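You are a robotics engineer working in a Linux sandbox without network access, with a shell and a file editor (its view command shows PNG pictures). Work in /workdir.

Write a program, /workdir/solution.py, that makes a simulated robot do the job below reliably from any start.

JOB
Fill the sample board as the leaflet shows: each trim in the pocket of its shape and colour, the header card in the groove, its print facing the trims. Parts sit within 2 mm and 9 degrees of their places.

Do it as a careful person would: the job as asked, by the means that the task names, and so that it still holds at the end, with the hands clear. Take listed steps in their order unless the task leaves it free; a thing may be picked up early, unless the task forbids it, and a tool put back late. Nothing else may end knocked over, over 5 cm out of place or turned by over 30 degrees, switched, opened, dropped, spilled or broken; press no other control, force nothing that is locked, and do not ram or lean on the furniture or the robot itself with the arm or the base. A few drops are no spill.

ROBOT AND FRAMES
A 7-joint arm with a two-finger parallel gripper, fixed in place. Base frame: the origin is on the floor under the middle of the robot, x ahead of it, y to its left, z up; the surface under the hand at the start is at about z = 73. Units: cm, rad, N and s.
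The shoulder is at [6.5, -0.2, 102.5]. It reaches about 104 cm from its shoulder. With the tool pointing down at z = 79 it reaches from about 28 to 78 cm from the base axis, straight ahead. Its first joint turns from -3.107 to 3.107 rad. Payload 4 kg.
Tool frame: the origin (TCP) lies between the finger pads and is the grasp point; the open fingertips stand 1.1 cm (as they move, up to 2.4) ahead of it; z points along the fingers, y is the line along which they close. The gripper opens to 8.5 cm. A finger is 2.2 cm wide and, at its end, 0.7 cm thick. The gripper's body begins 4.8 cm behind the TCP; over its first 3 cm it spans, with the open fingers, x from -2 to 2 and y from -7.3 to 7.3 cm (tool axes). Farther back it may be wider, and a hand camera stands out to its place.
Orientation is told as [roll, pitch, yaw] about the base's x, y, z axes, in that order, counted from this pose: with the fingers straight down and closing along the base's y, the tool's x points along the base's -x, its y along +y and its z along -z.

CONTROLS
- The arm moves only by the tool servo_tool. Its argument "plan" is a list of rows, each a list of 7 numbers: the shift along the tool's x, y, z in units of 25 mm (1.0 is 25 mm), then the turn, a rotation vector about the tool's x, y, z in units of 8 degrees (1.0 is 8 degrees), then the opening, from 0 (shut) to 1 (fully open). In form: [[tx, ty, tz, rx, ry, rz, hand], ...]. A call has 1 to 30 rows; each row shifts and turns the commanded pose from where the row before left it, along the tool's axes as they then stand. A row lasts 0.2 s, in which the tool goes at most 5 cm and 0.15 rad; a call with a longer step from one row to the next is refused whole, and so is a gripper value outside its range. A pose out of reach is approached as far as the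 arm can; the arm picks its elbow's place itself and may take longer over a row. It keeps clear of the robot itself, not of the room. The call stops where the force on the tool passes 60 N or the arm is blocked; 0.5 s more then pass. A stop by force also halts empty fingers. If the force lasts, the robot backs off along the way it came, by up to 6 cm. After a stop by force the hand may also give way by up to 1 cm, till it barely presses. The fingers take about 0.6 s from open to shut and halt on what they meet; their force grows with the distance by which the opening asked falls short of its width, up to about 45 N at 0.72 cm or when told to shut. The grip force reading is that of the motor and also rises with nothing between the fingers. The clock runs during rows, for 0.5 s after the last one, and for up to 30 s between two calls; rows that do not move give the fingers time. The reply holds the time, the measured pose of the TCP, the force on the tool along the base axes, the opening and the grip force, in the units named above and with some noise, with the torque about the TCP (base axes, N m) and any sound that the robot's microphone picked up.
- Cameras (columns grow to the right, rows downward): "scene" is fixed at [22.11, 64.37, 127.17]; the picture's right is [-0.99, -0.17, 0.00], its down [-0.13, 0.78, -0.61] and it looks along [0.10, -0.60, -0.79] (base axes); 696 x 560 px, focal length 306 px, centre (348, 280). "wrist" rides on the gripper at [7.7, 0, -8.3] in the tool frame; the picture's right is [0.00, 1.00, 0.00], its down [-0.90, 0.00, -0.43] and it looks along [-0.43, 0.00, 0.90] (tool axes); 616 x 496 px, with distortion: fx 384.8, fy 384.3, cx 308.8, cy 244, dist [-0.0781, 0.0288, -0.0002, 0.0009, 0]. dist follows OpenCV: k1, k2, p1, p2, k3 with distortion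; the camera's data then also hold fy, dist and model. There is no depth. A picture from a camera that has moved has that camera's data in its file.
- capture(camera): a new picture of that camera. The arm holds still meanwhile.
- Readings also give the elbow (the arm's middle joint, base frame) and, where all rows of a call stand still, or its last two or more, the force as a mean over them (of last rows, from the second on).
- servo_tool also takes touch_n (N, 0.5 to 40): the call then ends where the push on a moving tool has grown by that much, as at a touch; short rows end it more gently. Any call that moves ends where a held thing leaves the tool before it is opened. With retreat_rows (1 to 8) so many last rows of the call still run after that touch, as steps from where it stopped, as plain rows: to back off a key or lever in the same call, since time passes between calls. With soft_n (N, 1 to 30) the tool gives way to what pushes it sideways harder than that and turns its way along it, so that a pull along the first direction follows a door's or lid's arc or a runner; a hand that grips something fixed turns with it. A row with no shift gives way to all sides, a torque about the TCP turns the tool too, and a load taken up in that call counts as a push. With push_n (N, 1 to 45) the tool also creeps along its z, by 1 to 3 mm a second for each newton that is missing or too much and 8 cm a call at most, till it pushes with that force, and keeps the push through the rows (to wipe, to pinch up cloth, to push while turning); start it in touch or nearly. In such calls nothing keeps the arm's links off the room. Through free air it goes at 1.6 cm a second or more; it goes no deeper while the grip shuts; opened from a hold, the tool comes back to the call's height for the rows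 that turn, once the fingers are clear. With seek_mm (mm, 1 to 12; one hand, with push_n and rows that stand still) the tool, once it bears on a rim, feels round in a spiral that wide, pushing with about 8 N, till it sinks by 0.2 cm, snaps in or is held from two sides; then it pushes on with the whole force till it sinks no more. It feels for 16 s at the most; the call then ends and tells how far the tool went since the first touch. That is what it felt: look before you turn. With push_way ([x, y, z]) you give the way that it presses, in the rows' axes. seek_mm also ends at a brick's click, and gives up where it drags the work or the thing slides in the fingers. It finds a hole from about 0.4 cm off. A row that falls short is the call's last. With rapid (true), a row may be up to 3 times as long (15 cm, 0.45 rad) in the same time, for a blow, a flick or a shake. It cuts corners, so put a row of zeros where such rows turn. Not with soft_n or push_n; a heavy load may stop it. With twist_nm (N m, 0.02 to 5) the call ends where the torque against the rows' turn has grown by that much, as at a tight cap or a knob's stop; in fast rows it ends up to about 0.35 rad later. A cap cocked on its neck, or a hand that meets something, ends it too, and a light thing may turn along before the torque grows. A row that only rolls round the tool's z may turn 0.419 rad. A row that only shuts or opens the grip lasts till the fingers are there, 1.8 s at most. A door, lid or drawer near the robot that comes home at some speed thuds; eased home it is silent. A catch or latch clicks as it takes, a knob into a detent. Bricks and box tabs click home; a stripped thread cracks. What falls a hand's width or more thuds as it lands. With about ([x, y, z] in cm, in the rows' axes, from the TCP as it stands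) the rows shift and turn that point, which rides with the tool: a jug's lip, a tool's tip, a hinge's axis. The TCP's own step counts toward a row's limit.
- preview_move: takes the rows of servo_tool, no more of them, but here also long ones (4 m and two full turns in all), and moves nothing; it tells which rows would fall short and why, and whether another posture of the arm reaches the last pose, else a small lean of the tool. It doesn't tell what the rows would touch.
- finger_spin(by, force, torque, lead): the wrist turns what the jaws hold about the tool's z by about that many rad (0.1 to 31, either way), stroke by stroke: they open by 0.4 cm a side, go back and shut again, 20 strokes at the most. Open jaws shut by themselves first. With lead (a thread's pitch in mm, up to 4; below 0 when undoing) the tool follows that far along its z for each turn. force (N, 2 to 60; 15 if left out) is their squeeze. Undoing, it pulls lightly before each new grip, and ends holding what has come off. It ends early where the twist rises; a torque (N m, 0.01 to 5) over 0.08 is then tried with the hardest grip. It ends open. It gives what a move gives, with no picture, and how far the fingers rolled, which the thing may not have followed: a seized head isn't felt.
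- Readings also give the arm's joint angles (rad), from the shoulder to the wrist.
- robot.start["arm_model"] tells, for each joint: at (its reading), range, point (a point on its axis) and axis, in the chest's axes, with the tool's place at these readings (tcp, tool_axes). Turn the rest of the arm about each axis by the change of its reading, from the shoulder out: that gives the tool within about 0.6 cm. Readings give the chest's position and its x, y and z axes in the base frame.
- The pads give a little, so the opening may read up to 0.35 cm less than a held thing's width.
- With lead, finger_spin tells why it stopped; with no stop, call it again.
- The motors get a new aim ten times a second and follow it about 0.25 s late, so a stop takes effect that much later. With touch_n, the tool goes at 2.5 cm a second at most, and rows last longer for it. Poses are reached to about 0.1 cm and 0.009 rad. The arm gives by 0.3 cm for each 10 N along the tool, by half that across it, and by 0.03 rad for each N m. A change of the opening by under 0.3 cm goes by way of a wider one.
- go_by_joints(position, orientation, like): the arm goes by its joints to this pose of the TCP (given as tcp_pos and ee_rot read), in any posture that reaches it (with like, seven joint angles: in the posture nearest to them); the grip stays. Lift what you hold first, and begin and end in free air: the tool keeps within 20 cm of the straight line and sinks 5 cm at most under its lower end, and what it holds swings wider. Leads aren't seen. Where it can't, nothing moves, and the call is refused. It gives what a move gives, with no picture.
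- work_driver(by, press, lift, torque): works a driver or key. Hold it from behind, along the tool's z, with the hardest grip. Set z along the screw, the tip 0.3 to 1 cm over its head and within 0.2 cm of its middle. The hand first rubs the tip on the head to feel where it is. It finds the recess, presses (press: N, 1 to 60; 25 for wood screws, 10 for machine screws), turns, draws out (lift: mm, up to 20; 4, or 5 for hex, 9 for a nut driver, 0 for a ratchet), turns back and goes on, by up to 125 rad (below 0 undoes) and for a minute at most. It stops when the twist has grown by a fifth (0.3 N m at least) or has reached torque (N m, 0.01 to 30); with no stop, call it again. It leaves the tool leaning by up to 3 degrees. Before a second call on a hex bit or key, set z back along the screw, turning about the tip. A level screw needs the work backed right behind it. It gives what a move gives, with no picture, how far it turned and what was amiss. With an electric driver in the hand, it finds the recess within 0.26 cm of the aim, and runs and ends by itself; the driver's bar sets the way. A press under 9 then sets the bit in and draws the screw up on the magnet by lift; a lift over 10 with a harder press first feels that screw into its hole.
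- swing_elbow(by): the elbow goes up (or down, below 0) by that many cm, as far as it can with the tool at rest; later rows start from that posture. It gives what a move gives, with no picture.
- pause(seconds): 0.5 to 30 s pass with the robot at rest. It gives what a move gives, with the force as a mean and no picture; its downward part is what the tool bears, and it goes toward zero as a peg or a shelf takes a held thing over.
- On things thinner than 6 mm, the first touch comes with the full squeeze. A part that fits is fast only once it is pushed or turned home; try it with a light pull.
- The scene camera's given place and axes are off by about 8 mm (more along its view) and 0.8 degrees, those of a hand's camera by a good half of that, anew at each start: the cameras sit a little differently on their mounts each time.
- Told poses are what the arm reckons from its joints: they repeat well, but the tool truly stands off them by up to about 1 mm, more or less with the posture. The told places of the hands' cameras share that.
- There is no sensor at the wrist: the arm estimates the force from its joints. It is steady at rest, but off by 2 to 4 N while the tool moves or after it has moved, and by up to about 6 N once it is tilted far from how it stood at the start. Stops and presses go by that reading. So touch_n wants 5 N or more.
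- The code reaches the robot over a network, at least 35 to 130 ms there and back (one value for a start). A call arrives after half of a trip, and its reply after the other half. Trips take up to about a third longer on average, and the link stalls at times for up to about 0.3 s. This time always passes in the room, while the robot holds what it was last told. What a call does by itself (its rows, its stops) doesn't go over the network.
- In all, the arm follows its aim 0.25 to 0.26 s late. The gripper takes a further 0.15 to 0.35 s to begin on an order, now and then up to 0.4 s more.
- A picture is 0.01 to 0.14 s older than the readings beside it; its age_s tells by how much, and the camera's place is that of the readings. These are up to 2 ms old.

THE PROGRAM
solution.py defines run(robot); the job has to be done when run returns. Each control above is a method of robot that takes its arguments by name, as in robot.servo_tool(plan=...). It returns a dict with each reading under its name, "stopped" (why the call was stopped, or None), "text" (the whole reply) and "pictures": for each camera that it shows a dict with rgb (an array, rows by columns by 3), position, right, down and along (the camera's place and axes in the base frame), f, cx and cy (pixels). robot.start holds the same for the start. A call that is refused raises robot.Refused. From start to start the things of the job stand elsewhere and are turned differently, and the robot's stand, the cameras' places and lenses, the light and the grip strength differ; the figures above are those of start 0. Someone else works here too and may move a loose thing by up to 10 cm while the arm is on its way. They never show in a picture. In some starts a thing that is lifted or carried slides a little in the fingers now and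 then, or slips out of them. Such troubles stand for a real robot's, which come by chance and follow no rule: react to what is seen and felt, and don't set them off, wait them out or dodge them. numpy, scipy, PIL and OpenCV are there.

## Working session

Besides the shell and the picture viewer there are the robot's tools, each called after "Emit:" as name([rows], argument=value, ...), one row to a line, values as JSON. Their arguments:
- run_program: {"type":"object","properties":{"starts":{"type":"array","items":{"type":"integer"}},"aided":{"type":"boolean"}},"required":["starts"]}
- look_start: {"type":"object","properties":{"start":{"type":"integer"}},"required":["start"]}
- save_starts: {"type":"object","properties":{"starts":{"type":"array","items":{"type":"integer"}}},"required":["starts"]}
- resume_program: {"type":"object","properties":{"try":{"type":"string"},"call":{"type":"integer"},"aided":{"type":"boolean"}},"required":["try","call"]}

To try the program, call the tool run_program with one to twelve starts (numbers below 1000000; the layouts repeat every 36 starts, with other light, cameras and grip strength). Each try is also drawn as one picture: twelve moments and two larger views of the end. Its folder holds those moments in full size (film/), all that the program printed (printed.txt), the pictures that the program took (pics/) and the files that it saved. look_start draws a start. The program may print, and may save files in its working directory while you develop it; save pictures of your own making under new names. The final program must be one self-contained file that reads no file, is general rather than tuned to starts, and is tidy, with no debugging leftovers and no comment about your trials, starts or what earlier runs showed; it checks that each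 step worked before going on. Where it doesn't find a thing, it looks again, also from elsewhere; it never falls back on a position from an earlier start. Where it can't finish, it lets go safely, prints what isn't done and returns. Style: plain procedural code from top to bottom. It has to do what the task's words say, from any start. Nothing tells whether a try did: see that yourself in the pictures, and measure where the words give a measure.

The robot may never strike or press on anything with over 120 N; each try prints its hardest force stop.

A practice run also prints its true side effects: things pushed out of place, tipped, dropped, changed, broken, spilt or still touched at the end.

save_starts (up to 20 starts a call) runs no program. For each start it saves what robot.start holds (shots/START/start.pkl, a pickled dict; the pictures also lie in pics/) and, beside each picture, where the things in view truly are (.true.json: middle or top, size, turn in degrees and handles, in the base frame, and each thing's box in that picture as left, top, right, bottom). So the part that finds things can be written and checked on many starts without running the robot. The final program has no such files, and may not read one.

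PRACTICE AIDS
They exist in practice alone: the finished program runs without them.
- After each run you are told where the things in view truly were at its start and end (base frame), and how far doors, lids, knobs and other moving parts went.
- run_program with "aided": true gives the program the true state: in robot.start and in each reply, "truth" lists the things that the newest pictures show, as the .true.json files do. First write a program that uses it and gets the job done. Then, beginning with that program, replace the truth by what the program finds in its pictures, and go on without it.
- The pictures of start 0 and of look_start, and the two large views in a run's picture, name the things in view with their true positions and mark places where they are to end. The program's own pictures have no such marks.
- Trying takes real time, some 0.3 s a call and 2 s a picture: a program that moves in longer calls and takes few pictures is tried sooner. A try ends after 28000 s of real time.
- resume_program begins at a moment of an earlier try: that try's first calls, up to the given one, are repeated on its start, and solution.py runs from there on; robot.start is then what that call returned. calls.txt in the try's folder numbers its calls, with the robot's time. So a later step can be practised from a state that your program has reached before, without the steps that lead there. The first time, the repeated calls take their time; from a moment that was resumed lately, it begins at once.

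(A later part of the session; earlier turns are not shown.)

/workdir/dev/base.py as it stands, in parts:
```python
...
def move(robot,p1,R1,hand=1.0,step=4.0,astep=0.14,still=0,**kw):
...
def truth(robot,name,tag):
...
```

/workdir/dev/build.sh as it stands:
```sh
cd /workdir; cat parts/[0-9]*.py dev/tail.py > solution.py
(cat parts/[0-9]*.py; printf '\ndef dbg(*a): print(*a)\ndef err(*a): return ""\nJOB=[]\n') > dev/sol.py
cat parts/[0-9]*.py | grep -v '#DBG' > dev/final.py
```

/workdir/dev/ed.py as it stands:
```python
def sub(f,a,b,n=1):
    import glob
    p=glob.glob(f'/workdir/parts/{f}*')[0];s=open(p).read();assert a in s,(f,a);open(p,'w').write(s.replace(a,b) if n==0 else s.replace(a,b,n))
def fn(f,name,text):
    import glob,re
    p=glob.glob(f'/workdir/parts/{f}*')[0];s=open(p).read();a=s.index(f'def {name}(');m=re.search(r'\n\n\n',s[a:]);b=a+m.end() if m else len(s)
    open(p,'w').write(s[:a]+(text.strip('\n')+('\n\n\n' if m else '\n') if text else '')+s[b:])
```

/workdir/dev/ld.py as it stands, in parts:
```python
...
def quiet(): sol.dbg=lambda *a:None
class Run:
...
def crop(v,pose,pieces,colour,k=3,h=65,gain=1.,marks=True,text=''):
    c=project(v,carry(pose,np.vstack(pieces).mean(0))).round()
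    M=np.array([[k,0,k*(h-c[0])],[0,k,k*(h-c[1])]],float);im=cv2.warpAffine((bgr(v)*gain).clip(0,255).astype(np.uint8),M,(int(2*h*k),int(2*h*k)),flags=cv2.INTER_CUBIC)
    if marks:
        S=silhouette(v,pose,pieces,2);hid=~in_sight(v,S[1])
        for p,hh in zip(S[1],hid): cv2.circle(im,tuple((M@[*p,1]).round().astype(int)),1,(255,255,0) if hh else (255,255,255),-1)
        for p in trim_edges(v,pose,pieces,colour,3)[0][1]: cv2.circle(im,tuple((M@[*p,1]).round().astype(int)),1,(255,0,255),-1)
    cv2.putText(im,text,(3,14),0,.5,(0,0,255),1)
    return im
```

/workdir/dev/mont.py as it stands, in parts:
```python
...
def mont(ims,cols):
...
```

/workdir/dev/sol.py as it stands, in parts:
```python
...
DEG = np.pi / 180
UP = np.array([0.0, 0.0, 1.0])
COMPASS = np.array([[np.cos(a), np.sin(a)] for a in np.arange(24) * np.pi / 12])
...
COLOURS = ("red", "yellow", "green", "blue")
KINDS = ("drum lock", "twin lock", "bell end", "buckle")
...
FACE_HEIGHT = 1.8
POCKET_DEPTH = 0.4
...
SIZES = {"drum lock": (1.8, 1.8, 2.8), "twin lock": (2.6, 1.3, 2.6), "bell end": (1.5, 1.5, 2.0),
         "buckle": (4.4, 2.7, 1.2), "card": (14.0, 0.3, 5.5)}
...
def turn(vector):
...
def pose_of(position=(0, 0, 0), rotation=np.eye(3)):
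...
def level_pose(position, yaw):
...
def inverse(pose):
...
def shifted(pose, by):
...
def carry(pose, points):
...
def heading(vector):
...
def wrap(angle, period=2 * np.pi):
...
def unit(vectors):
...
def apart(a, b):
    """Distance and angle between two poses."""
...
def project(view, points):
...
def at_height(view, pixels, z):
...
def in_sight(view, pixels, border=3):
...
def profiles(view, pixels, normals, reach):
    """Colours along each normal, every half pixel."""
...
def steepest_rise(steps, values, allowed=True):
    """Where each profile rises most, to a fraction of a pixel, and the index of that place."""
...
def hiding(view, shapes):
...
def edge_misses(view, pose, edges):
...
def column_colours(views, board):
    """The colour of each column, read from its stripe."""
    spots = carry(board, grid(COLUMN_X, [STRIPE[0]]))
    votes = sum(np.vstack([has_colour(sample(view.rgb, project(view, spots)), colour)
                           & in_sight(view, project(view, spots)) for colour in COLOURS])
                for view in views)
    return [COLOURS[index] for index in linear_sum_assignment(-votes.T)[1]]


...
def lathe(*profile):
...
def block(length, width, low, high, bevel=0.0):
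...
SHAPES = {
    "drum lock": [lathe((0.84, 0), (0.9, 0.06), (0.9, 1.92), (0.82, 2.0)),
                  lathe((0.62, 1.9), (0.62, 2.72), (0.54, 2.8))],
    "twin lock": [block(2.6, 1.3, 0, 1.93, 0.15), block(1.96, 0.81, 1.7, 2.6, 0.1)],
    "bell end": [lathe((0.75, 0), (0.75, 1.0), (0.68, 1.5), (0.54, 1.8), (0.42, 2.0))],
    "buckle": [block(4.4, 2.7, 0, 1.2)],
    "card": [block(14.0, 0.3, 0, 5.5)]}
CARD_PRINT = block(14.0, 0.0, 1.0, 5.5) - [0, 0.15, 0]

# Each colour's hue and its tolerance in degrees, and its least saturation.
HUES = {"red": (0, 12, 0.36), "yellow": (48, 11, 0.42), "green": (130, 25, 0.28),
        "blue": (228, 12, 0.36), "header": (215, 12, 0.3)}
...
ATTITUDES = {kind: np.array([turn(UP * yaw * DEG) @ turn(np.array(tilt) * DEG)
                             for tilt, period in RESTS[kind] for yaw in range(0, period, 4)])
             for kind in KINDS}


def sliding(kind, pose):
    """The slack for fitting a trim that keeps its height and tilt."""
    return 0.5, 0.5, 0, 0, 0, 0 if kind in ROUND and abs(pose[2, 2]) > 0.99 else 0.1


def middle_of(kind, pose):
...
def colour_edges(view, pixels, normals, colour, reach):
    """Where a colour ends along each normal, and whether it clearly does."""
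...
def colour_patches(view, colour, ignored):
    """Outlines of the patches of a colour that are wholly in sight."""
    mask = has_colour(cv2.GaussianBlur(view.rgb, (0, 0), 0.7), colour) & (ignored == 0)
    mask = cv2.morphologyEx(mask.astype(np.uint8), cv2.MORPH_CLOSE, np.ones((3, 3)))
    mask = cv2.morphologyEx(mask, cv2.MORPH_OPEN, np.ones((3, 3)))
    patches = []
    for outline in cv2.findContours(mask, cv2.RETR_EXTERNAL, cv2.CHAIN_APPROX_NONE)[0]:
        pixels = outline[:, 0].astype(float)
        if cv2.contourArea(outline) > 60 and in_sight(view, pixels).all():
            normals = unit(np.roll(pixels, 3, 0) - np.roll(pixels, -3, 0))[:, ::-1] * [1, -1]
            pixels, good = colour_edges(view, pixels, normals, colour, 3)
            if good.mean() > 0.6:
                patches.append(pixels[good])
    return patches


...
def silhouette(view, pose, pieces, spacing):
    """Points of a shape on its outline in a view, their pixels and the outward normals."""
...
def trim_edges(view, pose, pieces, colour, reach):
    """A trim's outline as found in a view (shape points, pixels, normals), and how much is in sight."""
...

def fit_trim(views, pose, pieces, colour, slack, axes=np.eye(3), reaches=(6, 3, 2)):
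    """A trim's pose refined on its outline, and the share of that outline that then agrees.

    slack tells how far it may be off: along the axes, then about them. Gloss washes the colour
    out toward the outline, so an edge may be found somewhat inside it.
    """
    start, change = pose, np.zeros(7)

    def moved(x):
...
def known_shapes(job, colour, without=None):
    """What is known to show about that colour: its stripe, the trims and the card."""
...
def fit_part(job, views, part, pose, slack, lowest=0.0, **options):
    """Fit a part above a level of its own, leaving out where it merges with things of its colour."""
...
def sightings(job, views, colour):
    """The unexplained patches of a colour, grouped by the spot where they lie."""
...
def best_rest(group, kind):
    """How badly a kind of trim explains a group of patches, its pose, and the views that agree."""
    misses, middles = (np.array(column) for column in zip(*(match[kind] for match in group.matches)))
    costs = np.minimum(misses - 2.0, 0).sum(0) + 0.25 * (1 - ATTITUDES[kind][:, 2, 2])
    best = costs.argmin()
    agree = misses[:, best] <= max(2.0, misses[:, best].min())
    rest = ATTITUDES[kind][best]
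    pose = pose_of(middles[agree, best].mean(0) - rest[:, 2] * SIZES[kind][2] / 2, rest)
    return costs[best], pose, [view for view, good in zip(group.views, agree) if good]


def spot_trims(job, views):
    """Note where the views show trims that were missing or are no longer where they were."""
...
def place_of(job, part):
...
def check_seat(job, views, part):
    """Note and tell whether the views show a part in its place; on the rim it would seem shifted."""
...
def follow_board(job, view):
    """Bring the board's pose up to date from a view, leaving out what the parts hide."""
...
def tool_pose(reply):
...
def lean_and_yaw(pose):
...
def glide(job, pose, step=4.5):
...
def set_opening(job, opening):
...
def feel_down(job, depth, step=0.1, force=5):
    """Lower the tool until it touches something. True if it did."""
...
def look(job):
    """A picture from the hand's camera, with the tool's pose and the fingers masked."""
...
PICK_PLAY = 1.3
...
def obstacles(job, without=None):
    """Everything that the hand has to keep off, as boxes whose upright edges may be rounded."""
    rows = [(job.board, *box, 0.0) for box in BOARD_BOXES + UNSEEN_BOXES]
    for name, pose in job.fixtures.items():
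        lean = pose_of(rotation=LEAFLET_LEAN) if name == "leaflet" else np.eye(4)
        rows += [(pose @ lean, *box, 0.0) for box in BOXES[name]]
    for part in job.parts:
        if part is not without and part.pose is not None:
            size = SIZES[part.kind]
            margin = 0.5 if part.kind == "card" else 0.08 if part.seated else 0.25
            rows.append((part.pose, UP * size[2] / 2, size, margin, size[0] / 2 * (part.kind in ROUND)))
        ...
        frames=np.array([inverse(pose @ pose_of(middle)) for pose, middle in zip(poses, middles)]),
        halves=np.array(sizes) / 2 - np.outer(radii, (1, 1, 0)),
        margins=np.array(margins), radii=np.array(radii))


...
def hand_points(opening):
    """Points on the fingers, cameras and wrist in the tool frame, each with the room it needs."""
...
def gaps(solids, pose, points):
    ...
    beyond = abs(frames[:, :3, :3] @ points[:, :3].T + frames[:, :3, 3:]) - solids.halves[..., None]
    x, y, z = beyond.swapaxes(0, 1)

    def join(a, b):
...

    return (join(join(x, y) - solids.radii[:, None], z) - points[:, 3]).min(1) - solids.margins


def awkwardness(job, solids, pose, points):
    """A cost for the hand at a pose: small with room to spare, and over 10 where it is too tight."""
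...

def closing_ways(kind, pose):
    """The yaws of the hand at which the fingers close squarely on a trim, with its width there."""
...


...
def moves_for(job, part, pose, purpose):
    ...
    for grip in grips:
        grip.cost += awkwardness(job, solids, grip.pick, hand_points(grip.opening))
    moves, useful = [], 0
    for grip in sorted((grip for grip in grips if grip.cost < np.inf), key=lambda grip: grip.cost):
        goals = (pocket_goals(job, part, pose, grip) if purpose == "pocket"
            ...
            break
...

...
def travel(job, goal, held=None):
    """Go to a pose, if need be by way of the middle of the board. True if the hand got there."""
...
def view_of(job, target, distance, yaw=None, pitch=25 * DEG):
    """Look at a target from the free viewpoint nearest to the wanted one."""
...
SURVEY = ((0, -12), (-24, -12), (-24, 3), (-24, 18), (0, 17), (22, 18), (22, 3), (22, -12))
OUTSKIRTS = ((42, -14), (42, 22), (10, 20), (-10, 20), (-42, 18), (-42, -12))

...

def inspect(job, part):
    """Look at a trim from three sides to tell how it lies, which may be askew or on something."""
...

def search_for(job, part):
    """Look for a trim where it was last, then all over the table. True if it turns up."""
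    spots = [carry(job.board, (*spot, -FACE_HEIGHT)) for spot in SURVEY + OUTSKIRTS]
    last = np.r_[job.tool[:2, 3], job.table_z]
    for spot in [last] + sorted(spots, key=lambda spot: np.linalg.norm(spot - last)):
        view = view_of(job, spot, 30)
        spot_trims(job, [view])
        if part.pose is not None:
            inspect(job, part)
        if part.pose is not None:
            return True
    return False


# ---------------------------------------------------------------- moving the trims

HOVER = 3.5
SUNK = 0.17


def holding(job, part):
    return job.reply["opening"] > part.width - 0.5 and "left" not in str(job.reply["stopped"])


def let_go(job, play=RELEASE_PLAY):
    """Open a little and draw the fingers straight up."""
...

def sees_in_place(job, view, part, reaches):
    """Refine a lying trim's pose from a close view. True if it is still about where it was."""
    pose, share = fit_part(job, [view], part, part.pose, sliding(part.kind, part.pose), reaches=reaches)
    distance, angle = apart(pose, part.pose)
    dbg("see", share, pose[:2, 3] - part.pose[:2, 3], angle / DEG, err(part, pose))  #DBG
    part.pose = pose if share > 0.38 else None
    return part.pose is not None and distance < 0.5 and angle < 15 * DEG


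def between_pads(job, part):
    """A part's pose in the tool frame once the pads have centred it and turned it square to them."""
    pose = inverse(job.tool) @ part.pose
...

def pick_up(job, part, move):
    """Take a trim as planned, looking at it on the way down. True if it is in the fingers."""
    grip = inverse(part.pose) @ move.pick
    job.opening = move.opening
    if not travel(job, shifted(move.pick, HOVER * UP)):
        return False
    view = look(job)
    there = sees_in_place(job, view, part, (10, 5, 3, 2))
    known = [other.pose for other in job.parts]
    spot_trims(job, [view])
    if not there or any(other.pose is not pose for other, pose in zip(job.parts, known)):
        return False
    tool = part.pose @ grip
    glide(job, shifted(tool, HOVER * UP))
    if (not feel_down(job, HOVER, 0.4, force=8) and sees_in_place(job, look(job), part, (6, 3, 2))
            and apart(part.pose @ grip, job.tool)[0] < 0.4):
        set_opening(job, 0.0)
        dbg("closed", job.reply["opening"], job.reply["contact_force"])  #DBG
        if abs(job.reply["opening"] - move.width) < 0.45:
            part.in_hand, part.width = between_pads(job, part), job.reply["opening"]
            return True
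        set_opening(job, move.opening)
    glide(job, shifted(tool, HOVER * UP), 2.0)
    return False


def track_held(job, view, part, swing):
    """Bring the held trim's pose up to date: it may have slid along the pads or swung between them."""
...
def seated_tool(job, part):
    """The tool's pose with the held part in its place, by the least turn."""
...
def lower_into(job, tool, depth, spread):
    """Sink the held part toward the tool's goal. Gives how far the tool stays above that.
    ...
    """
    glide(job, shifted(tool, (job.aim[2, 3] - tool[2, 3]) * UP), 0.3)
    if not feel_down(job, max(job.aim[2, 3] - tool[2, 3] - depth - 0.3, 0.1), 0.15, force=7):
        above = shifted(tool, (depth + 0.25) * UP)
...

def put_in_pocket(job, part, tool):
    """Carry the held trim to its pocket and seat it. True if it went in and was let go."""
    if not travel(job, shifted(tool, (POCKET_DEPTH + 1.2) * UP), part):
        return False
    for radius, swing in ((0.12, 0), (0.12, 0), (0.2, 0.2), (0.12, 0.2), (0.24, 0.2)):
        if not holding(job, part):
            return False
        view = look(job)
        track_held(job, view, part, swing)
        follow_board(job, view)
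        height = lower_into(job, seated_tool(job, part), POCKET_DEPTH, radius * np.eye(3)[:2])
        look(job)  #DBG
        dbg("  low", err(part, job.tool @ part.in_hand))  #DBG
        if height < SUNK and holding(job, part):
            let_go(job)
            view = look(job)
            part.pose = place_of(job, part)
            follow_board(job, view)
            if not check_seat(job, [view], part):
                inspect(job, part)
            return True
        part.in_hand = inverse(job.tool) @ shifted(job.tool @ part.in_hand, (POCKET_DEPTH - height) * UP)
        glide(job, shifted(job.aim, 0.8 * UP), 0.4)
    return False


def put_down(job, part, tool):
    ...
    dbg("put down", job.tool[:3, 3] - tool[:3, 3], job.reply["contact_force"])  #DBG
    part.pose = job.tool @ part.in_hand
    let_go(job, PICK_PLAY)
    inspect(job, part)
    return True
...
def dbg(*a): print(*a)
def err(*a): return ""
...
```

```bash
cd /workdir/dev && cat > t6.py <<'E'
from ld import *
for d in sys.argv[1:]:
    R=Run(d);prev={};tool=None;print(d)
    for i,(n,kw,r) in enumerate(R.L):
        if 'tcp_pos' in r: tool=tool_pose(r);op=r['opening']
        if n=='servo_tool': cmd=kw['plan'][-1][6]
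        if n=='servo_tool' and 'left' in str(r['stopped']): print('  LEFT',i,r['stopped'][:50],len(kw['plan']))
        if n!='capture': continue
        for t in r.get('truth') or []:
            rel=np.array(t['centre'])-tool[:3,3]
            if np.linalg.norm(rel)<3.6 and 'board' not in t['name']:
                ax=turn(UP*lean_and_yaw(tool)[1]);rel=rel@ax
                if cmd>0: prev={t['name']:(rel,t['tilt'])}
                elif t['name'] in prev:
                    dd=rel-prev[t['name']][0]
                    print('   ',i,t['name'],dd,t['tilt'],'<<<<' if abs(dd[[0,2]]).max()>.14 else '') if abs(dd[[0,2]]).max()>.1 or t['tilt']>1 else print('.',end='');prev={}
E
python t6.py 007_start3 007_start7 009_start3 009_start7
```

```text
007_start3
..................  LEFT 381 stopped in row 7: the held thing left the tool; th 7
.......................    1103 green twin lock [0.01 0.1  0.1 ] 90 
    1113 green twin lock [-0.    0.    0.08] 90 
.    1151 green twin lock [ 0.    0.11 -0.01] 73 
    1167 green twin lock [-0.05 -0.03 -0.03] 72 
    1183 green twin lock [ 0.11  0.11 -0.01] 73 
...    1327 blue twin lock [-0.   -0.03  0.08] 90 
    1339 blue twin lock [-0.1  -0.2   0.08] 90 
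.......    1555 blue twin lock [0.  0.  0.1] 90 
...................    2396 green buckle [-0.04  0.16 -0.24] 0 <<<<
.....    2488 green buckle [ 0.11 -0.03 -0.01] 0 
...    2586 green buckle [-0.11 -0.14  0.  ] 0 
.....    2850 red drum lock [-0.01  0.08 -0.13] 1 
.....    2946 red drum lock [ 0.1  -0.01 -0.01] 0 
....................    3407 green twin lock [0.  0.  0.1] 70 
    3417 green twin lock [-0.1  0.1  0.1] 90 
    3459 blue twin lock [-0.01  0.01  0.12] 90 
......    3581 blue twin lock [-0.01 -0.    0.1 ] 90 
    3591 blue twin lock [-0.1  -0.1   0.09] 90 
..    3649 blue twin lock [-0.1  -0.01  0.1 ] 89 
    3659 blue twin lock [0.   0.   0.08] 90 
    3670 blue twin lock [ 0.12  0.18 -0.02] 0 
........    4035 yellow bell end [-0.01  0.    0.  ] 93 
.....................................    5097 green twin lock [-0.05 -0.05  0.14] 90 
.    5277 blue twin lock [ 0.01 -0.28  0.02] 90 
    5287 blue twin lock [-0.01  0.2   0.09] 90 
.    5529 yellow bell end [ 0.11 -0.02 -0.01] 93 
    5610 yellow bell end [ 0.09 -0.12 -0.01] 93 
    5662 yellow bell end [ 0.13 -0.25  0.04] 90 
007_start7
..............................................    965 green twin lock [-0.   -0.15  0.08] 90 
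.......................................................................................    2990 red bell end [-0.01 -0.    0.12] 0 
...............................    3846 yellow buckle [ 0.01 -0.26 -0.11] 1 
  LEFT 3847 stopped in row 4: the held thing left the tool; th 6
    3861 yellow buckle [ 0.08 -0.03 -0.01] 2 
...................................................    5105 yellow bell end [0.   0.   0.12] 0 
................    5782 yellow buckle [ 0.   -0.16 -0.14] 0 <<<<
........009_start3
..........    290 green bell end [ 0.1   0.05 -0.02] 2 
    308 blue bell end [ 0.11 -0.06 -0.01] 1 
.    387 red buckle [-0.01 -0.02 -0.22] 1 <<<<
    402 yellow buckle [-0.07 -0.01 -0.26] 1 <<<<
  LEFT 440 stopped in row 2: the held thing left the tool; th 2
    486 green buckle [ 0.04 -0.01 -0.35] 0 <<<<
.009_start7
...............
```

```bash
cd /workdir/dev && cat > t7.py <<'E'
from ld import *
import collections
quiet()
def load(fs):
    for f in fs:
        for o in pickle.load(open(f,'rb')):
            o[5].rgb=o[5].rgb.astype(np.float32);yield o
def true_pose(job,v,n):
    t=v.truth[n];q=job.P[n]
    return level_pose(np.array(t['centre'])-[0,0,SIZES[q.kind][2]/2+74.8-job.board[2,3]],t['yaw']*DEG)
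if __name__=='__main__':
    rng=np.random.default_rng(0);S=collections.defaultdict(list);ims=[]
    for tag,d,p,n,job,v in load(sys.argv[1:]):
        if tag not in('hover','low','seat') or v.truth[n]['tilt']>2: continue
        q=job.P[n];T=true_pose(job,v,n);ax=turn(UP*lean_and_yaw(job.tool)[1]);E=[]
        for k in range(4):
            st=shifted(T,np.r_[rng.normal(0,.1 if tag=='hover' else .05,2),0])
            pose,share=fit_part(job,[v],q,st,sliding(q.kind,st),lowest=.33*(tag=='seat'),reaches={'hover':(10,5,3,2)}.get(tag,(6,3,2)))
            E.append(np.r_[((pose[:3,3]-T[:3,3])@ax)[:2],share])
        E=np.array(E);S[q.kind,tag].extend(E)
        if abs(E[:,:2]).max()>.13 or E[:,2].min()<.55:
            print(d,p,tag,n,E[:,0],E[:,1].mean().round(2),E[:,2]);ims.append(crop(v,pose,SHAPES[q.kind],q.colour,k=2,h=70,text=f'{d[-2:]} {p}'))
    for k in sorted(S): a=np.array(S[k]);print(k,len(a)//4,'mean',a.mean(0),'sd',a.std(0).round(3))
    if ims: cv2.imwrite('../v/a.png',mont(ims[:15],5))
E
python t7.py ds9.pkl
```

```text
009_start3 27 low green drum lock [0.04 0.04 0.04 0.04] 0.01 [0.46 0.46 0.46 0.46]
009_start3 47 low green twin lock [ 0.01  0.01 -0.    0.07] 0.03 [0. 0. 0. 0.]
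009_start3 52 hover green twin lock [-0.03 -0.03 -0.03 -0.03] 0.01 [0.55 0.55 0.55 0.55]
009_start3 53 low green twin lock [-0.05  0.02  0.05  0.01] -0.04 [0. 0. 0. 0.]
009_start3 95 hover green bell end [0.16 0.18 0.16 0.14] -0.02 [0.41 0.41 0.43 0.56]
009_start3 101 low green bell end [-0.03 -0.03 -0.02 -0.04] -0.03 [0.36 0.34 0.28 0.35]
009_start3 107 low green bell end [0.04 0.03 0.03 0.03] -0.02 [0.42 0.45 0.42 0.42]
009_start3 111 hover blue bell end [0.17 0.17 0.17 0.15] -0.0 [0.68 0.69 0.65 0.7 ]
009_start3 112 low blue bell end [0.07 0.07 0.07 0.07] -0.03 [0.47 0.48 0.48 0.48]
009_start3 135 seat red buckle [-0.18 -0.18 -0.18 -0.18] 0.02 [0.96 0.96 0.96 0.96]
009_start7 27 low green drum lock [0. 0. 0. 0.] -0.07 [0.53 0.52 0.52 0.53]
009_start7 30 seat green drum lock [0.01 0.01 0.02 0.01] -0.01 [0.56 0.57 0.54 0.57]
009_start7 57 low red bell end [0.02 0.02 0.02 0.02] -0.04 [0.51 0.55 0.6  0.54]
009_start7 66 hover green bell end [0.27 0.26 0.26 0.27] -0.03 [0.66 0.66 0.62 0.66]
009_start7 67 low green bell end [0.3  0.22 0.23 0.19] -0.02 [0.22 0.23 0.2  0.23]
009_start7 72 hover green bell end [0.23 0.23 0.24 0.23] -0.05 [0.69 0.68 0.68 0.66]
009_start7 73 low green bell end [0.06 0.38 0.29 0.3 ] -0.01 [0.16 0.22 0.22 0.2 ]
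009_start7 117 low blue bell end [-0.03 -0.03 -0.03 -0.03] -0.04 [0.5  0.51 0.51 0.5 ]
('bell end', 'hover') 11 mean [ 0.1  -0.01  0.76] sd [0.09 0.03 0.16]
('bell end', 'low') 11 mean [ 0.05 -0.02  0.56] sd [0.1  0.04 0.26]
('bell end', 'seat') 7 mean [ 0.06 -0.02  0.8 ] sd [0.03 0.04 0.11]
('buckle', 'hover') 8 mean [-0.    0.    0.98] sd [0.04 0.03 0.01]
('buckle', 'low') 8 mean [-0.01 -0.01  0.96] sd [0.03 0.03 0.03]
('buckle', 'seat') 5 mean [-0.06  0.01  0.98] sd [0.07 0.02 0.01]
('drum lock', 'hover') 10 mean [0.   0.   0.92] sd [0.03 0.05 0.09]
('drum lock', 'low') 8 mean [-0.02 -0.02  0.74] sd [0.04 0.04 0.17]
('drum lock', 'seat') 8 mean [ 0.   -0.    0.78] sd [0.04 0.02 0.14]
('twin lock', 'hover') 9 mean [-0.02 -0.    0.9 ] sd [0.02 0.03 0.19]
('twin lock', 'low') 9 mean [-0.01 -0.01  0.75] sd [0.04 0.05 0.4 ]
('twin lock', 'seat') 8 mean [-0.02 -0.    0.87] sd [0.04 0.03 0.14]
```

View /workdir/v/a.png

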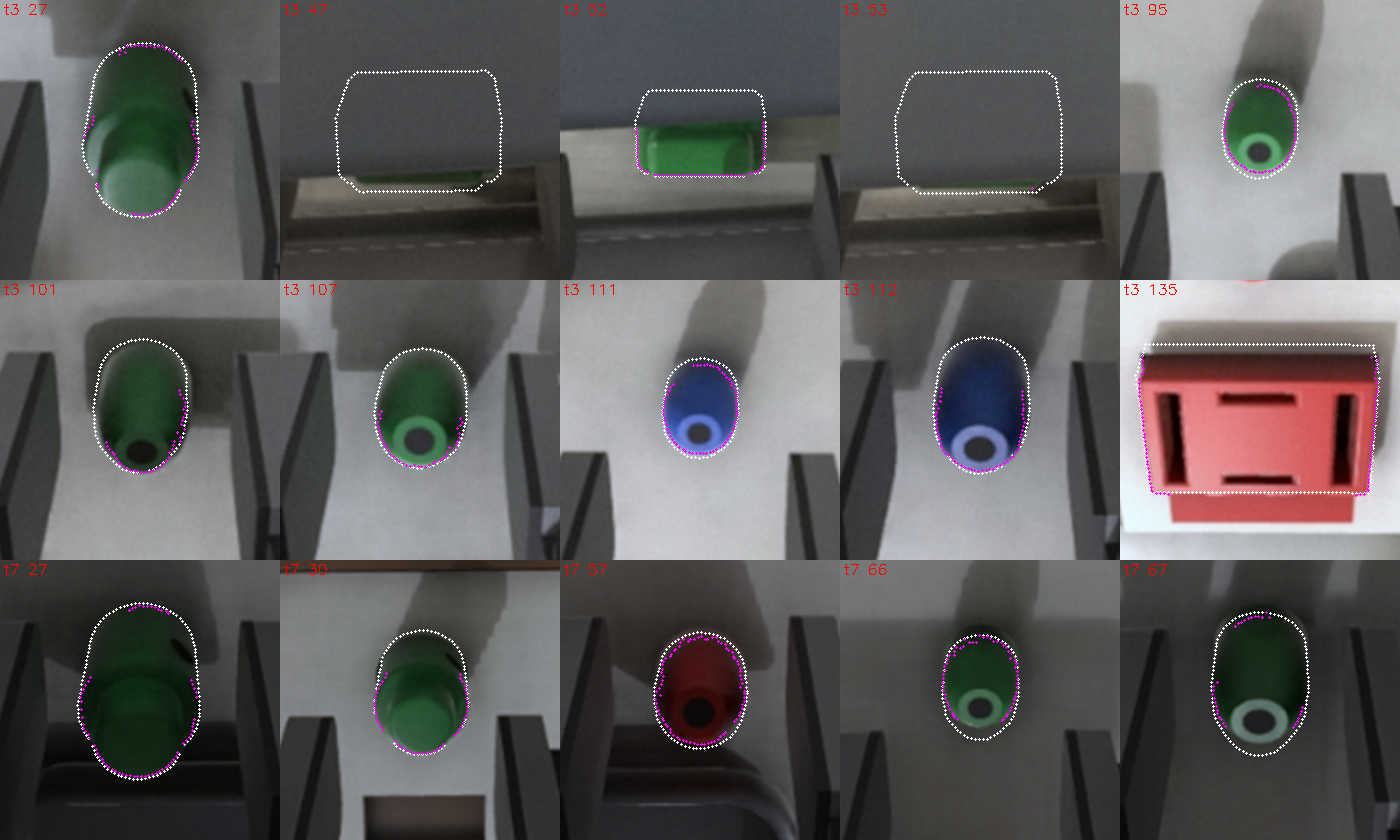

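```bash
cd /workdir/dev && cat > t8.py <<'E'
from t7 import *
A=[];H=[]
for tag,d,p,n,job,v in load(sys.argv[1:]):
    if tag not in('hover','low','held') or v.truth[n]['tilt']>2 or (d,p) in [('009_start3',x) for x in (46,47,52,53)]: continue
    q=job.P[n];T=true_pose(job,v,n)
    pts,pix,nor=silhouette(v,T,SHAPES[q.kind],2.);sh=in_sight(v,pix)&in_sight(v,pix+4*nor)
    p2,good=colour_edges(v,pix,nor,q.colour,8.5);good&=sh
    steps,col=profiles(v,p2,nor,3);ch=col.max(2)-col.min(2)
    near=ch[:,steps==-1.5][:,0]-ch[:,steps==1.5][:,0];far=ch[:,steps<-3.9].mean(1)-ch[:,steps>3.9].mean(1)
    inset=((pix-p2)*nor).sum(1)
    A+=[(KINDS.index(q.kind),COLOURS.index(q.colour),a,b,c,z) for a,b,c,z in zip(inset[good],near[good],far[good],pts[good,2])]
    if q.kind=='bell end':
        ways=np.c_[COMPASS,np.zeros(24)];c=np.array([0,0,2.]);r=.22
        for it in range(4):
            P=c+ways*r;px=project(v,carry(T,P));nr=unit(project(v,carry(T,P+.01*ways))-px)
            steps,col=profiles(v,px,nr,4 if it<2 else 2);off,pk=steepest_rise(steps,col.max(2))
            X=carry(inverse(T),at_height(v,px+nr*off[:,None],T[2,3]+2))
            c=X.mean(0)*2-c;rr=np.linalg.norm(X-X.mean(0),axis=1)
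        V=col.max(2);i=np.arange(24)
        print(d[-1],p,tag,n[:6],((T[:3,:3]@X.mean(0))@turn(UP*lean_and_yaw(job.tool)[1]))[:2],rr.mean().round(3),rr.std().round(3),np.median(V[i,pk-4]).round(),np.median(V[i,pk+4]).round())
A=np.array(A);ratio=A[:,3]/np.maximum(A[:,4],5)
for lo,hi in((-9,.3),(.3,.4),(.4,.5),(.5,.6),(.6,.7),(.7,.8),(.8,9)):
    m=(ratio>lo)&(ratio<=hi);print('ratio',lo,hi,m.sum(),np.percentile(A[m,2],[10,50,90,98]))
for lo,hi in((-9,4),(4,6),(6,8),(8,11),(11,15),(15,25),(25,299)):
    m=(A[:,3]>lo)&(A[:,3]<=hi);print('step',lo,hi,m.sum(),np.percentile(A[m,2],[10,50,90,98]))
for k in range(4):
  for c in range(4):
    m=(A[:,0]==k)&(A[:,1]==c);f=A[:,5]<.15
    if (m&f).any(): print(KINDS[k],COLOURS[c],'foot',(m&f).sum(),np.percentile(A[m&f,2],[10,50,90]),'rest',(m&~f).sum(),np.percentile(A[m&~f,2],[10,50,90]))
E
python t8.py ds9.pkl
```

```text
3 85 hover red be [-0.02  0.01] 0.22 0.004 36.0 123.0
3 86 low red be [-0.01 -0.  ] 0.229 0.003 28.0 91.0
3 87 held red be [ 0.06 -0.  ] 0.231 0.002 50.0 169.0
3 90 hover yellow [-0.03  0.  ] 0.223 0.001 58.0 227.0
3 91 low yellow [-0.08 -0.02] 0.227 0.003 53.0 194.0
3 92 held yellow [0.01 0.03] 0.23 0.002 20.0 76.0
3 95 hover green  [-0. -0.] 0.227 0.002 59.0 162.0
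3 100 hover green  [-0.02  0.02] 0.226 0.003 56.0 142.0
3 101 low green  [0.08 0.02] 0.273 0.042 23.0 61.0
3 107 low green  [0.01 0.  ] 0.231 0.002 52.0 124.0
3 108 held green  [-0.03 -0.05] 0.235 0.007 21.0 50.0
3 111 hover blue b [0.04 0.01] 0.227 0.002 66.0 206.0
3 112 low blue b [ 0.05 -0.02] 0.228 0.002 53.0 180.0
3 113 held blue b [-0.04  0.01] 0.229 0.002 49.0 158.0
3 126 hover blue b [-0.01  0.04] 0.227 0.002 42.0 137.0
3 127 low blue b [-0.01  0.05] 0.229 0.002 31.0 102.0
3 128 held blue b [0.06 0.02] 0.231 0.002 51.0 164.0
7 56 hover red be [-0.04 -0.02] 0.226 0.002 36.0 127.0
7 57 low red be [-0.08 -0.04] 0.232 0.002 13.0 51.0
7 58 held red be [-0.01 -0.12] 0.234 0.002 28.0 77.0
7 61 hover yellow [-0.03  0.01] 0.226 0.002 22.0 116.0
7 62 low yellow [ 0.02 -0.02] 0.229 0.002 16.0 86.0
7 63 held yellow [-0.07 -0.04] 0.23 0.002 27.0 123.0
7 66 hover green  [-0.02 -0.01] 0.231 0.003 34.0 105.0
7 67 low green  [-0.02 -0.02] 0.233 0.003 31.0 116.0
7 72 hover green  [ 0.02 -0.04] 0.231 0.003 34.0 106.0
7 73 low green  [-0.01 -0.02] 0.233 0.002 29.0 110.0
7 116 hover blue b [ 0.01 -0.05] 0.227 0.002 26.0 92.0
7 117 low blue b [-0.03 -0.04] 0.232 0.003 13.0 57.0
7 118 held blue b [-0.01  0.02] 0.233 0.003 10.0 42.0
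ratio -9 0.3 211 [2.02 6.25 8.49 8.89]
ratio 0.3 0.4 670 [1.99 5.48 8.51 8.85]
ratio 0.4 0.5 801 [0.12 2.19 7.76 8.71]
ratio 0.5 0.6 1319 [-0.7   1.06  3.4   7.87]
ratio 0.6 0.7 2966 [-0.68  0.69  2.24  3.37]
ratio 0.7 0.8 2582 [-0.99  0.8   2.13  3.09]
ratio 0.8 9 2036 [-1.06  0.79  2.52  3.78]
step -9 4 206 [1.47 7.38 8.73 9.13]
step 4 6 239 [3.01 6.51 8.55 9.28]
step 6 8 326 [1.09 5.36 8.46 8.8 ]
step 8 11 624 [-0.12  2.53  7.64  8.6 ]
step 11 15 862 [-1.14  1.14  4.73  8.38]
step 15 25 2054 [-0.76  0.82  3.07  5.82]
step 25 299 6274 [-0.77  0.81  2.32  3.52]
drum lock red foot 217 [-0.43  1.13  7.06] rest 326 [-1.4   0.56  2.81]
drum lock yellow foot 193 [-1.01  0.22  2.43] rest 322 [-0.9   1.6   3.89]
drum lock green foot 205 [-0.62  2.08  7.64] rest 355 [-0.93  1.51  6.48]
drum lock blue foot 195 [-0.94 -0.14  1.68] rest 315 [-0.53  0.88  2.54]
twin lock red foot 9 [0.6  0.97 1.46] rest 640 [-0.73  0.6   1.74]
twin lock yellow foot 10 [-0.66 -0.32  0.59] rest 657 [-0.89  0.95  2.43]
twin lock green foot 6 [-1.61 -0.72 -0.16] rest 370 [-1.33  0.66  3.49]
twin lock blue foot 9 [-1.36 -0.38  0.43] rest 563 [-1.6   0.58  2.32]
bell end red foot 143 [1.83 4.52 7.89] rest 216 [0.11 1.07 2.74]
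bell end yellow foot 160 [-0.32  1.86  7.1 ] rest 232 [-0.12  0.62  1.96]
bell end green foot 215 [4.81 7.47 8.65] rest 393 [-0.47  0.98  6.71]
bell end blue foot 228 [0.75 7.12 8.64] rest 349 [-1.12  0.56  3.55]
buckle red foot 334 [0.72 1.36 2.31] rest 756 [-0.64  0.84  1.98]
buckle yellow foot 263 [-0.62  1.34  4.12] rest 773 [-0.2   0.77  2.87]
buckle green foot 528 [-1.55  0.59  1.98] rest 1087 [-0.33  1.24  2.82]
buckle blue foot 130 [0.11 0.79 1.61] rest 386 [-0.68  1.06  2.34]
```

```bash
cd /workdir/dev && python - <<'E'
from ed import *
sub('30','''CARD_PRINT = block(14.0, 0.0, 1.0, 5.5) - [0, 0.15, 0]
''','''CARD_PRINT = block(14.0, 0.0, 1.0, 5.5) - [0, 0.15, 0]
BELL_HOLE = lathe((0.25, 2.0))
''')
sub('30','"green": (130, 25, 0.28)','"green": (130, 25, 0.2)')
fn('30','has_colour','''
def has_colour(rgb, colour, strength=1.0):
    hsv = cv2.cvtColor(np.ascontiguousarray(rgb, np.float32), cv2.COLOR_RGB2HSV)
    hue, tolerance, saturation = HUES[colour]
    needed = strength * np.maximum(saturation * np.minimum(hsv[..., 2], 125), 13)
    return (hsv[..., 1] * hsv[..., 2] > needed) & (abs(wrap(hsv[..., 0] - hue, 360)) < tolerance)
''')
fn('30','trim_edges','''
def outline_edges(view, pose, pieces, colour, reach):
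    """The sharp edges along a shape's outline (shape points, pixels, normals), and for each point
    of it that is in sight whether the colour only fades out there, as it does on gloss."""
    points, pixels, normals = silhouette(view, pose, pieces, 2.0)
    shown = in_sight(view, pixels) & in_sight(view, pixels + 4 * normals)
    if not shown.any():
        return (points[shown], pixels[shown], normals[shown]), shown[shown]
    found, good = colour_edges(view, pixels, normals, colour, reach)
    chroma = np.ptp(profiles(view, found, normals, 3)[1], axis=2)
    good &= chroma[:, 8] - chroma[:, 14] > 0.5 * (chroma[:, :4] - chroma[:, -4:]).mean(1)
    good &= shown & in_sight(view, found)
    own = has_colour(profiles(view, pixels - 4 * normals, normals, 5)[1], colour)
    fading = own[:, :20].any(1) & ~own[:, -1] & ~good
    return (points[good], found[good], normals[good]), fading[shown]


def hole_edges(view, pose, colour, reach):
    """The same for the dark hole in a bell end's top, which stays sharp in any light."""
    points, pixels, normals = silhouette(view, pose, [BELL_HOLE], 0.8)
    shown = in_sight(view, pixels) & (unit(view.pose[:3, 3] - pose[:3, 3]) @ pose[:3, 2] > 0.55)
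    if not shown.any():
        return (points[shown], pixels[shown], normals[shown]), shown[shown]
    steps, colours = profiles(view, pixels, normals, reach)
    shade = colours.max(2)
    rim = np.roll(has_colour(colours, colour, 0.4), -4, 1) & ~np.roll(has_colour(colours, colour, 1.3), 5, 1)
    offsets, peak = steepest_rise(steps, shade, rim)
    index = np.arange(len(points))
    good = shown & rim[index, peak] & (shade[index, peak - 4] < 0.7 * shade[index, peak + 4])
    found = pixels + normals * offsets[:, None]
    return (points[good], found[good], normals[good]), ~shown[shown]
''')
fn('30','fit_trim','''
def fit_trim(views, part, pose, slack, lowest=0.0, axes=np.eye(3), reaches=(6, 3, 2)):
    """A part's pose refined on its edges above a level of its own, and the share that then agrees.

    slack tells how far it may be off: along the axes, then about them. Gloss washes the colour
    out toward the outline, so an edge may be found somewhat inside it.
    """
    pieces = [np.maximum(piece, (-np.inf, -np.inf, lowest))
              for piece in ([CARD_PRINT] if part.kind == "card" else SHAPES[part.kind])]
    start, change = pose, np.zeros(7)

    def moved(x):
        x = x[:6] * slack
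        return pose_of(start[:3, 3] + axes @ x[:3], turn(axes @ x[3:]) @ start[:3, :3])

    def insets(x):
        return np.concatenate([edge_misses(view, moved(x), edges) for view, edges, _ in found])

    def misses(x):
        return insets(x) - 0.5 - np.tanh(0.3 * x[6])

    for reach in reaches:
        found = [(view, *outline_edges(view, pose, pieces, part.colour, reach + 0.5)) for view in views]
        if part.kind == "bell end":
            found += [(view, *hole_edges(view, pose, part.colour, reach + 0.5)) for view in views]
        if len(insets(change)) < 8:
            return start, 0.0
        for spread in (reach, reach / 2, reach / 2.5):
            now = misses(change)
            slopes = np.array([misses(change + 0.01 * way) - now for way in np.eye(7)]) * 100
            weighted = slopes / (1 + (now / spread) ** 2)
            change = change - np.linalg.solve(weighted @ slopes.T + np.eye(7), weighted @ now + change)
            change[6] = np.clip(change[6], -5, 5)
        pose = moved(change)
    fading = np.concatenate([fading for *_, fading in found])
    return pose, ((abs(insets(change) - 0.7) < 1.6).sum() + 0.5 * fading.sum()) / max(len(fading), 16)
''')
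fn('40','fit_part','''
def in_the_way(solids, points, eye):
    """Which obstacles hide any of the points from an eye."""
    ways = unit(eye - points)
    starts = solids.frames[:, :3, :3] @ (points + 0.7 * ways).T + solids.frames[:, :3, 3:]
    ways = solids.frames[:, :3, :3] @ ways.T + 1e-9
    near, far = ((side * np.sign(ways) * solids.halves[..., None] - starts) / ways for side in (-1, 1))
    reach = np.linalg.norm(eye - points, axis=1)
    return (np.maximum(near.max(1), 0) < np.minimum(far.min(1), reach)).any(1)


def views_on(job, views, part, pose):
    """The views with a mask on what hides a part at a pose, and on other things of its colour."""
    solids, corners = obstacles(job, without=part), carry(pose, np.vstack(SHAPES[part.kind]))
    if part.kind == "card":
        corners = carry(pose, CARD_PRINT)
    masked = []
    for view in views:
        ahead = in_the_way(solids, corners, view.pose[:3, 3])
        boxes = [carry(inverse(frame), block(2, 2, -1, 1) * half)
                 for frame, half in zip(solids.frames[ahead], solids.halves[ahead])]
        masked.append(hiding(view, boxes + known_shapes(job, part.colour, without=part)))
    return masked


def fit_part(job, views, part, pose, slack, **options):
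    return fit_trim(views_on(job, views, part, pose), part, pose, slack, **options)
''')
sub('60','''        halves=np.array(sizes) / 2 - np.outer(radii, (1, 1, 0)),
        margins''','''        halves=np.array(sizes) / 2, margins''')
sub('60','''    x, y, z = beyond.swapaxes(0, 1)
''','''    (x, y, z), radii = beyond.swapaxes(0, 1), solids.radii[:, None]
''')
sub('60','(join(join(x, y) - solids.radii[:, None], z)','(join(join(x + radii, y + radii) - radii, z)')
s=open('ld.py').read().replace('trim_edges(v,pose,pieces,colour,3)','outline_edges(v,pose,pieces,colour,3)');open('ld.py','w').write(s)
E
sh build.sh; python t7.py ds9.pkl
```

```text
009_start3 47 low green twin lock [ 0.01  0.01 -0.    0.07] 0.03 [0. 0. 0. 0.]
009_start3 53 low green twin lock [-0.05  0.02  0.05  0.01] -0.04 [0. 0. 0. 0.]
009_start3 135 seat red buckle [-0.18 -0.18 -0.18 -0.18] 0.02 [0.94 0.94 0.94 0.94]
009_start7 67 low green bell end [-0.01 -0.01 -0.01 -0.01] -0.02 [0.47 0.47 0.47 0.47]
('bell end', 'hover') 11 mean [-0.   -0.    0.88] sd [0.03 0.03 0.03]
('bell end', 'low') 11 mean [-0.01 -0.01  0.77] sd [0.03 0.03 0.12]
('bell end', 'seat') 7 mean [-0.01 -0.02  0.86] sd [0.02 0.04 0.01]
('buckle', 'hover') 8 mean [0.   0.   0.98] sd [0.04 0.03 0.01]
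('buckle', 'low') 8 mean [-0.01 -0.01  0.97] sd [0.03 0.03 0.03]
('buckle', 'seat') 5 mean [-0.06  0.01  0.95] sd [0.07 0.02 0.03]
('drum lock', 'hover') 10 mean [-0.    0.01  0.93] sd [0.03 0.05 0.05]
('drum lock', 'low') 8 mean [-0.02 -0.02  0.83] sd [0.04 0.04 0.08]
('drum lock', 'seat') 8 mean [-0.01 -0.    0.85] sd [0.04 0.02 0.05]
('twin lock', 'hover') 9 mean [-0.02  0.    1.  ] sd [0.02 0.04 0.01]
('twin lock', 'low') 9 mean [-0.01 -0.01  0.73] sd [0.04 0.04 0.39]
('twin lock', 'seat') 8 mean [-0.02 -0.    0.91] sd [0.04 0.02 0.08]
```

```bash
cd /workdir/dev && python - <<'E'
from ed import *
sub('30','if good.mean() > 0.6:','if good.mean() > 0.45:')
sub('40','''    costs = np.minimum(misses - 2.0, 0).sum(0) + 0.25 * (1 - ATTITUDES[kind][:, 2, 2])''',
'''    costs = np.minimum(misses - 2, 0.02 * (misses - 2)).sum(0) + 0.25 * (1 - ATTITUDES[kind][:, 2, 2])''')
fn('70','inspect','''
def how_it_lies(job, views, part, guess):
    """A trim's pose near a guess, level or askew on something, or None if the views don't show it."""
    starts = [guess] + [best_rest(group, part.kind)[1] for group in sightings(job, views, part.colour)
                        if np.linalg.norm(group.spot - guess[:3, 3]) < 6]
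    fits = []
    for start in starts:
        level = abs(wrap(np.arccos(np.clip(start[2, 2], -1, 1)), np.pi / 2)) < 0.01
        pose, share = fit_part(job, views, part, start, sliding(part.kind, start), reaches=(16, 8, 4, 2))
        fits.append((share + 0.08 * level, pose))
        for start in (start, pose):
            pose, share = fit_part(job, views, part, start, ANY_WAY, reaches=(12, 8, 5, 3, 2))
            fits.append((share, pose))
    share, pose = max(fits, key=lambda fit: fit[0])
    dbg("inspect", np.array([fit[0] for fit in fits]), pose[2, :3], err(part, pose))  #DBG
    return pose if share > 0.55 else None


def inspect(job, part, guess):
    """Look at a trim from three sides to tell where it is."""
    middle = middle_of(part.kind, guess)
    yaw = heading(job.arm.shoulder - middle)
    views = [view_of(job, middle, 20, yaw + spin * DEG, pitch * DEG)
             for spin, pitch in ((55, 0), (0, 45), (-55, 0))]
    part.pose = None
    if not check_seat(job, views, part):
        part.pose = how_it_lies(job, views, part, guess)
        spot_trims(job, views)
''')
sub('30','''def sliding(kind''','''ANY_WAY = (0.5, 0.5, 0.5, 0.3, 0.3, 0.3)


def sliding(kind''')
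sub('30','''for kind in KINDS}


ANY_WAY''','''for kind in KINDS}
ANY_WAY''')
fn('70','search_for','''
def search_for(job, part):
    """Look for a trim under the hand, then all over the table. True if it turns up."""
    spots = [carry(job.board, (*spot, -FACE_HEIGHT)) for spot in SURVEY + OUTSKIRTS]
    last = np.r_[job.tool[:2, 3], job.table_z]
    for spot in [last] + sorted(spots, key=lambda spot: np.linalg.norm(spot - last)):
        view = view_of(job, spot, 30)
        spot_trims(job, [view])
        guesses = [part.pose] if part.pose is not None else [
            best_rest(group, part.kind)[1] for group in sightings(job, [view], part.colour)]
        for guess in guesses[:2]:
            inspect(job, part, guess)
            if part.pose is not None:
                return True
    return False
''')
sub('70','OUTSKIRTS = ((42, -14),','OUTSKIRTS = ((0, 0), (42, -14),')
sub('90','        inspect(job, part)','        inspect(job, part, part.pose)')
fn('80','holding','''
def holding(job, part):
    return job.reply["opening"] > 0.6 * part.width and "left the tool" not in str(job.reply["stopped"])
''')
sub('80','SUNK = 0.17','SUNK = 0.22')
fn('80','sees_in_place','''
def sees_in_place(job, view, part, reaches):
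    """Refine a lying trim's pose from a close view. False if it is no longer about where it was."""
    if out_of_sight(job, obstacles(job, without=part), part.kind, part.pose, view.tool):
        return True
    pose, share = fit_part(job, [view], part, part.pose, sliding(part.kind, part.pose), reaches=reaches)
    distance, angle = apart(pose, part.pose)
    dbg("see", share, pose[:2, 3] - part.pose[:2, 3], angle / DEG, err(part, pose))  #DBG
    part.pose = pose if share > 0.38 else None
    return part.pose is not None and distance < 0.5 and angle < 15 * DEG
''')
sub('60','''def closing_ways(kind''','''def out_of_sight(job, solids, kind, pose, tool):
    """Whether something hides a trim's middle from the camera of a hand at that pose."""
    return in_the_way(solids, middle_of(kind, pose)[None], (tool @ job.mount)[:3, 3]).any()


def closing_ways(kind''')
sub('60','''        grip.cost += awkwardness(job, solids, grip.pick, hand_points(grip.opening))
''','''        grip.cost += awkwardness(job, solids, grip.pick, hand_points(grip.opening))
        grip.cost += 4 * (grip.cost < np.inf and out_of_sight(job, solids, part.kind, pose, grip.pick))
''')
fn('80','pick_up','''
def pick_up(job, part, move):
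    """Take a trim as planned, looking at it on the way down. True if it is in the fingers."""
    grip = inverse(part.pose) @ move.pick
    job.opening = move.opening
    if not travel(job, shifted(move.pick, HOVER * UP)):
        return False
    view = look(job)
    there = sees_in_place(job, view, part, (10, 5, 3, 2))
    known = [other.pose for other in job.parts]
    spot_trims(job, [view])
    if not there or any(other.pose is not pose for other, pose in zip(job.parts, known)):
        return False
    tool = part.pose @ grip
    glide(job, shifted(tool, HOVER * UP))
    if (not feel_down(job, HOVER, 0.4, force=8) and sees_in_place(job, look(job), part, (6, 3, 2))
            and apart(part.pose @ grip, job.tool)[0] < 0.4):
        set_opening(job, 0.0)
        dbg("closed", job.reply["opening"], job.reply["contact_force"])  #DBG
        if abs(job.reply["opening"] - move.width) < 0.45:
            part.in_hand, part.width = between_pads(job, part), job.reply["opening"]
            return True
        set_opening(job, move.opening)
    glide(job, shifted(tool, HOVER * UP), 2.0)
    inspect(job, part, tool @ inverse(grip))
    return False
''')
fn('80','track_held','''
def track_held(job, view, part):
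    """Note how far the held trim has slid down between the pads, if the camera sees it from the side."""
    before = view.tool @ part.in_hand
    pose, share = fit_part(job, [view], part, before, (0, 0, 0.3, 0, 0, 0), reaches=(14, 7, 3, 2))
    slid = before[2, 3] - pose[2, 3]
    dbg("held", share, slid, unit(view.pose[:3, 3] - pose[:3, 3])[2], err(part, before))  #DBG
    seen = share > 0.4 and unit(view.pose[:3, 3] - pose[:3, 3])[2] < 0.94
    part.pose = pose if seen and 0.08 < slid < 1.2 else before
    part.in_hand = inverse(view.tool) @ part.pose
''')
sub('80','''    glide(job, shifted(tool, (job.aim[2, 3] - tool[2, 3]) * UP), 0.3)
    if not feel''','''    if not glide(job, shifted(tool, (job.aim[2, 3] - tool[2, 3]) * UP), 0.3):
        return np.inf
    if not feel''')
fn('80','put_in_pocket','''
def put_in_pocket(job, part, tool):
    """Carry the held trim to its pocket and seat it. True if it went in and was let go."""
    for radius in (0.12, 0.22):
        if not travel(job, shifted(tool, (POCKET_DEPTH + 1.2) * UP), part) or not holding(job, part):
            return False
        view = look(job)
        track_held(job, view, part)
        follow_board(job, view)
        tool = seated_tool(job, part)
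        height = lower_into(job, tool, POCKET_DEPTH, radius * np.eye(3)[:2])
        if not holding(job, part):
            return False
        if height < SUNK:
            let_go(job)
            view = look(job)
            part.pose = place_of(job, part)
            follow_board(job, view)
            if not check_seat(job, [view], part):
                inspect(job, part, part.pose)
            return True
        look(job)  #DBG
        dbg("  low", err(part, job.tool @ part.in_hand))  #DBG
    return False
''')
sub('80','''    part.pose = job.tool @ part.in_hand
    let_go(job, PICK_PLAY)
    inspect(job, part)''','''    part.pose = job.tool @ part.in_hand
    let_go(job, PICK_PLAY)
    inspect(job, part, part.pose)''')
E
sh build.sh; cat > t9.py <<'E'
# how_it_lies on the inspect triples of old runs
from t7 import *
def rest_err(q,pose,t,job):
    return (middle_of(q.kind,pose)-t['centre']+[0,0,74.8-job.board[2,3]]).round(2), round(np.degrees(np.arccos(np.clip(pose[2,2],-1,1)))), t['tilt']
seen=set();ims=[]
for d in sys.argv[1:]:
    R=Run(d);name=None
    for l in R.lines:
        w=l.split()
        if len(w)<4: continue
        if w[2]=='seat?': name=' '.join(w[3:5] if w[4]=='buckle' else w[3:6])
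        if w[2]!='inspect': continue
        p=int(w[1][1:]);t={x['name']:x for x in R.L[R.cap[p]][2]['truth']}.get(name)
        if t is None: continue
        key=(name,tuple(np.round(np.array(t['centre'])*2)),t['tilt']//5)
        if key in seen: continue
        seen.add(key)
        views=[R(p-k)[1] for k in (2,1,0)];job=R(p)[0];q=job.P[name];g=q.pose;q.pose=None;t0=time.time()
        if g is None: continue
        if check_seat(job,views,q): pose=q.pose
        else: pose=how_it_lies(job,views,q,g)
        e=None if pose is None else rest_err(q,pose,t,job)
        bad=e is None or abs(e[0]).max()>.2 or abs(e[1]-e[2])>5
        print(d,p,name,e,q.seated,round(time.time()-t0,1),'<<<'*bad) if bad or 3<t['tilt']<85 else print('.',end='')
        if bad: ims+=[crop(v,g if pose is None else pose,SHAPES[q.kind],q.colour,k=1.7,h=65,text=f'{d[-2:]} {p}') for v in views]
if ims: cv2.imwrite('../v/a.png',mont(ims[:24],6))
E
timeout 560 python t9.py 009_start3 009_start7 007_start3 007_start7
```

```text
......007_start3 419 yellow twin lock None False 0.1 <<<
.007_start3 478 green twin lock (array([0.11, 0.09, 0.  ]), 74, 72) False 0.5 
007_start3 485 green twin lock (array([ 0.11,  0.12, -0.03]), 75, 72) False 0.5 
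........007_start3 1184 blue buckle None False 0.1 <<<
...........007_start7 500 blue twin lock None False 0.1 <<<
007_start7 831 blue buckle None False 0.1 <<<
.007_start7 1667 yellow buckle (array([-0.09,  0.13,  0.08]), 7, 0) False 0.6 <<<
.007_start7 1701 blue buckle None False 0.1 <<<Traceback (most recent call last):
  File "/workdir/dev/t9.py", line 24, in <module>
    print(d,p,name,e,q.seated,round(time.time()-t0,1),'<<<'*bad) if bad or 3<t['tilt']<85 else print('.',end='')
                                                      ~~~~~^~~~
TypeError: can't multiply sequence by non-int of type 'numpy.bool'
```

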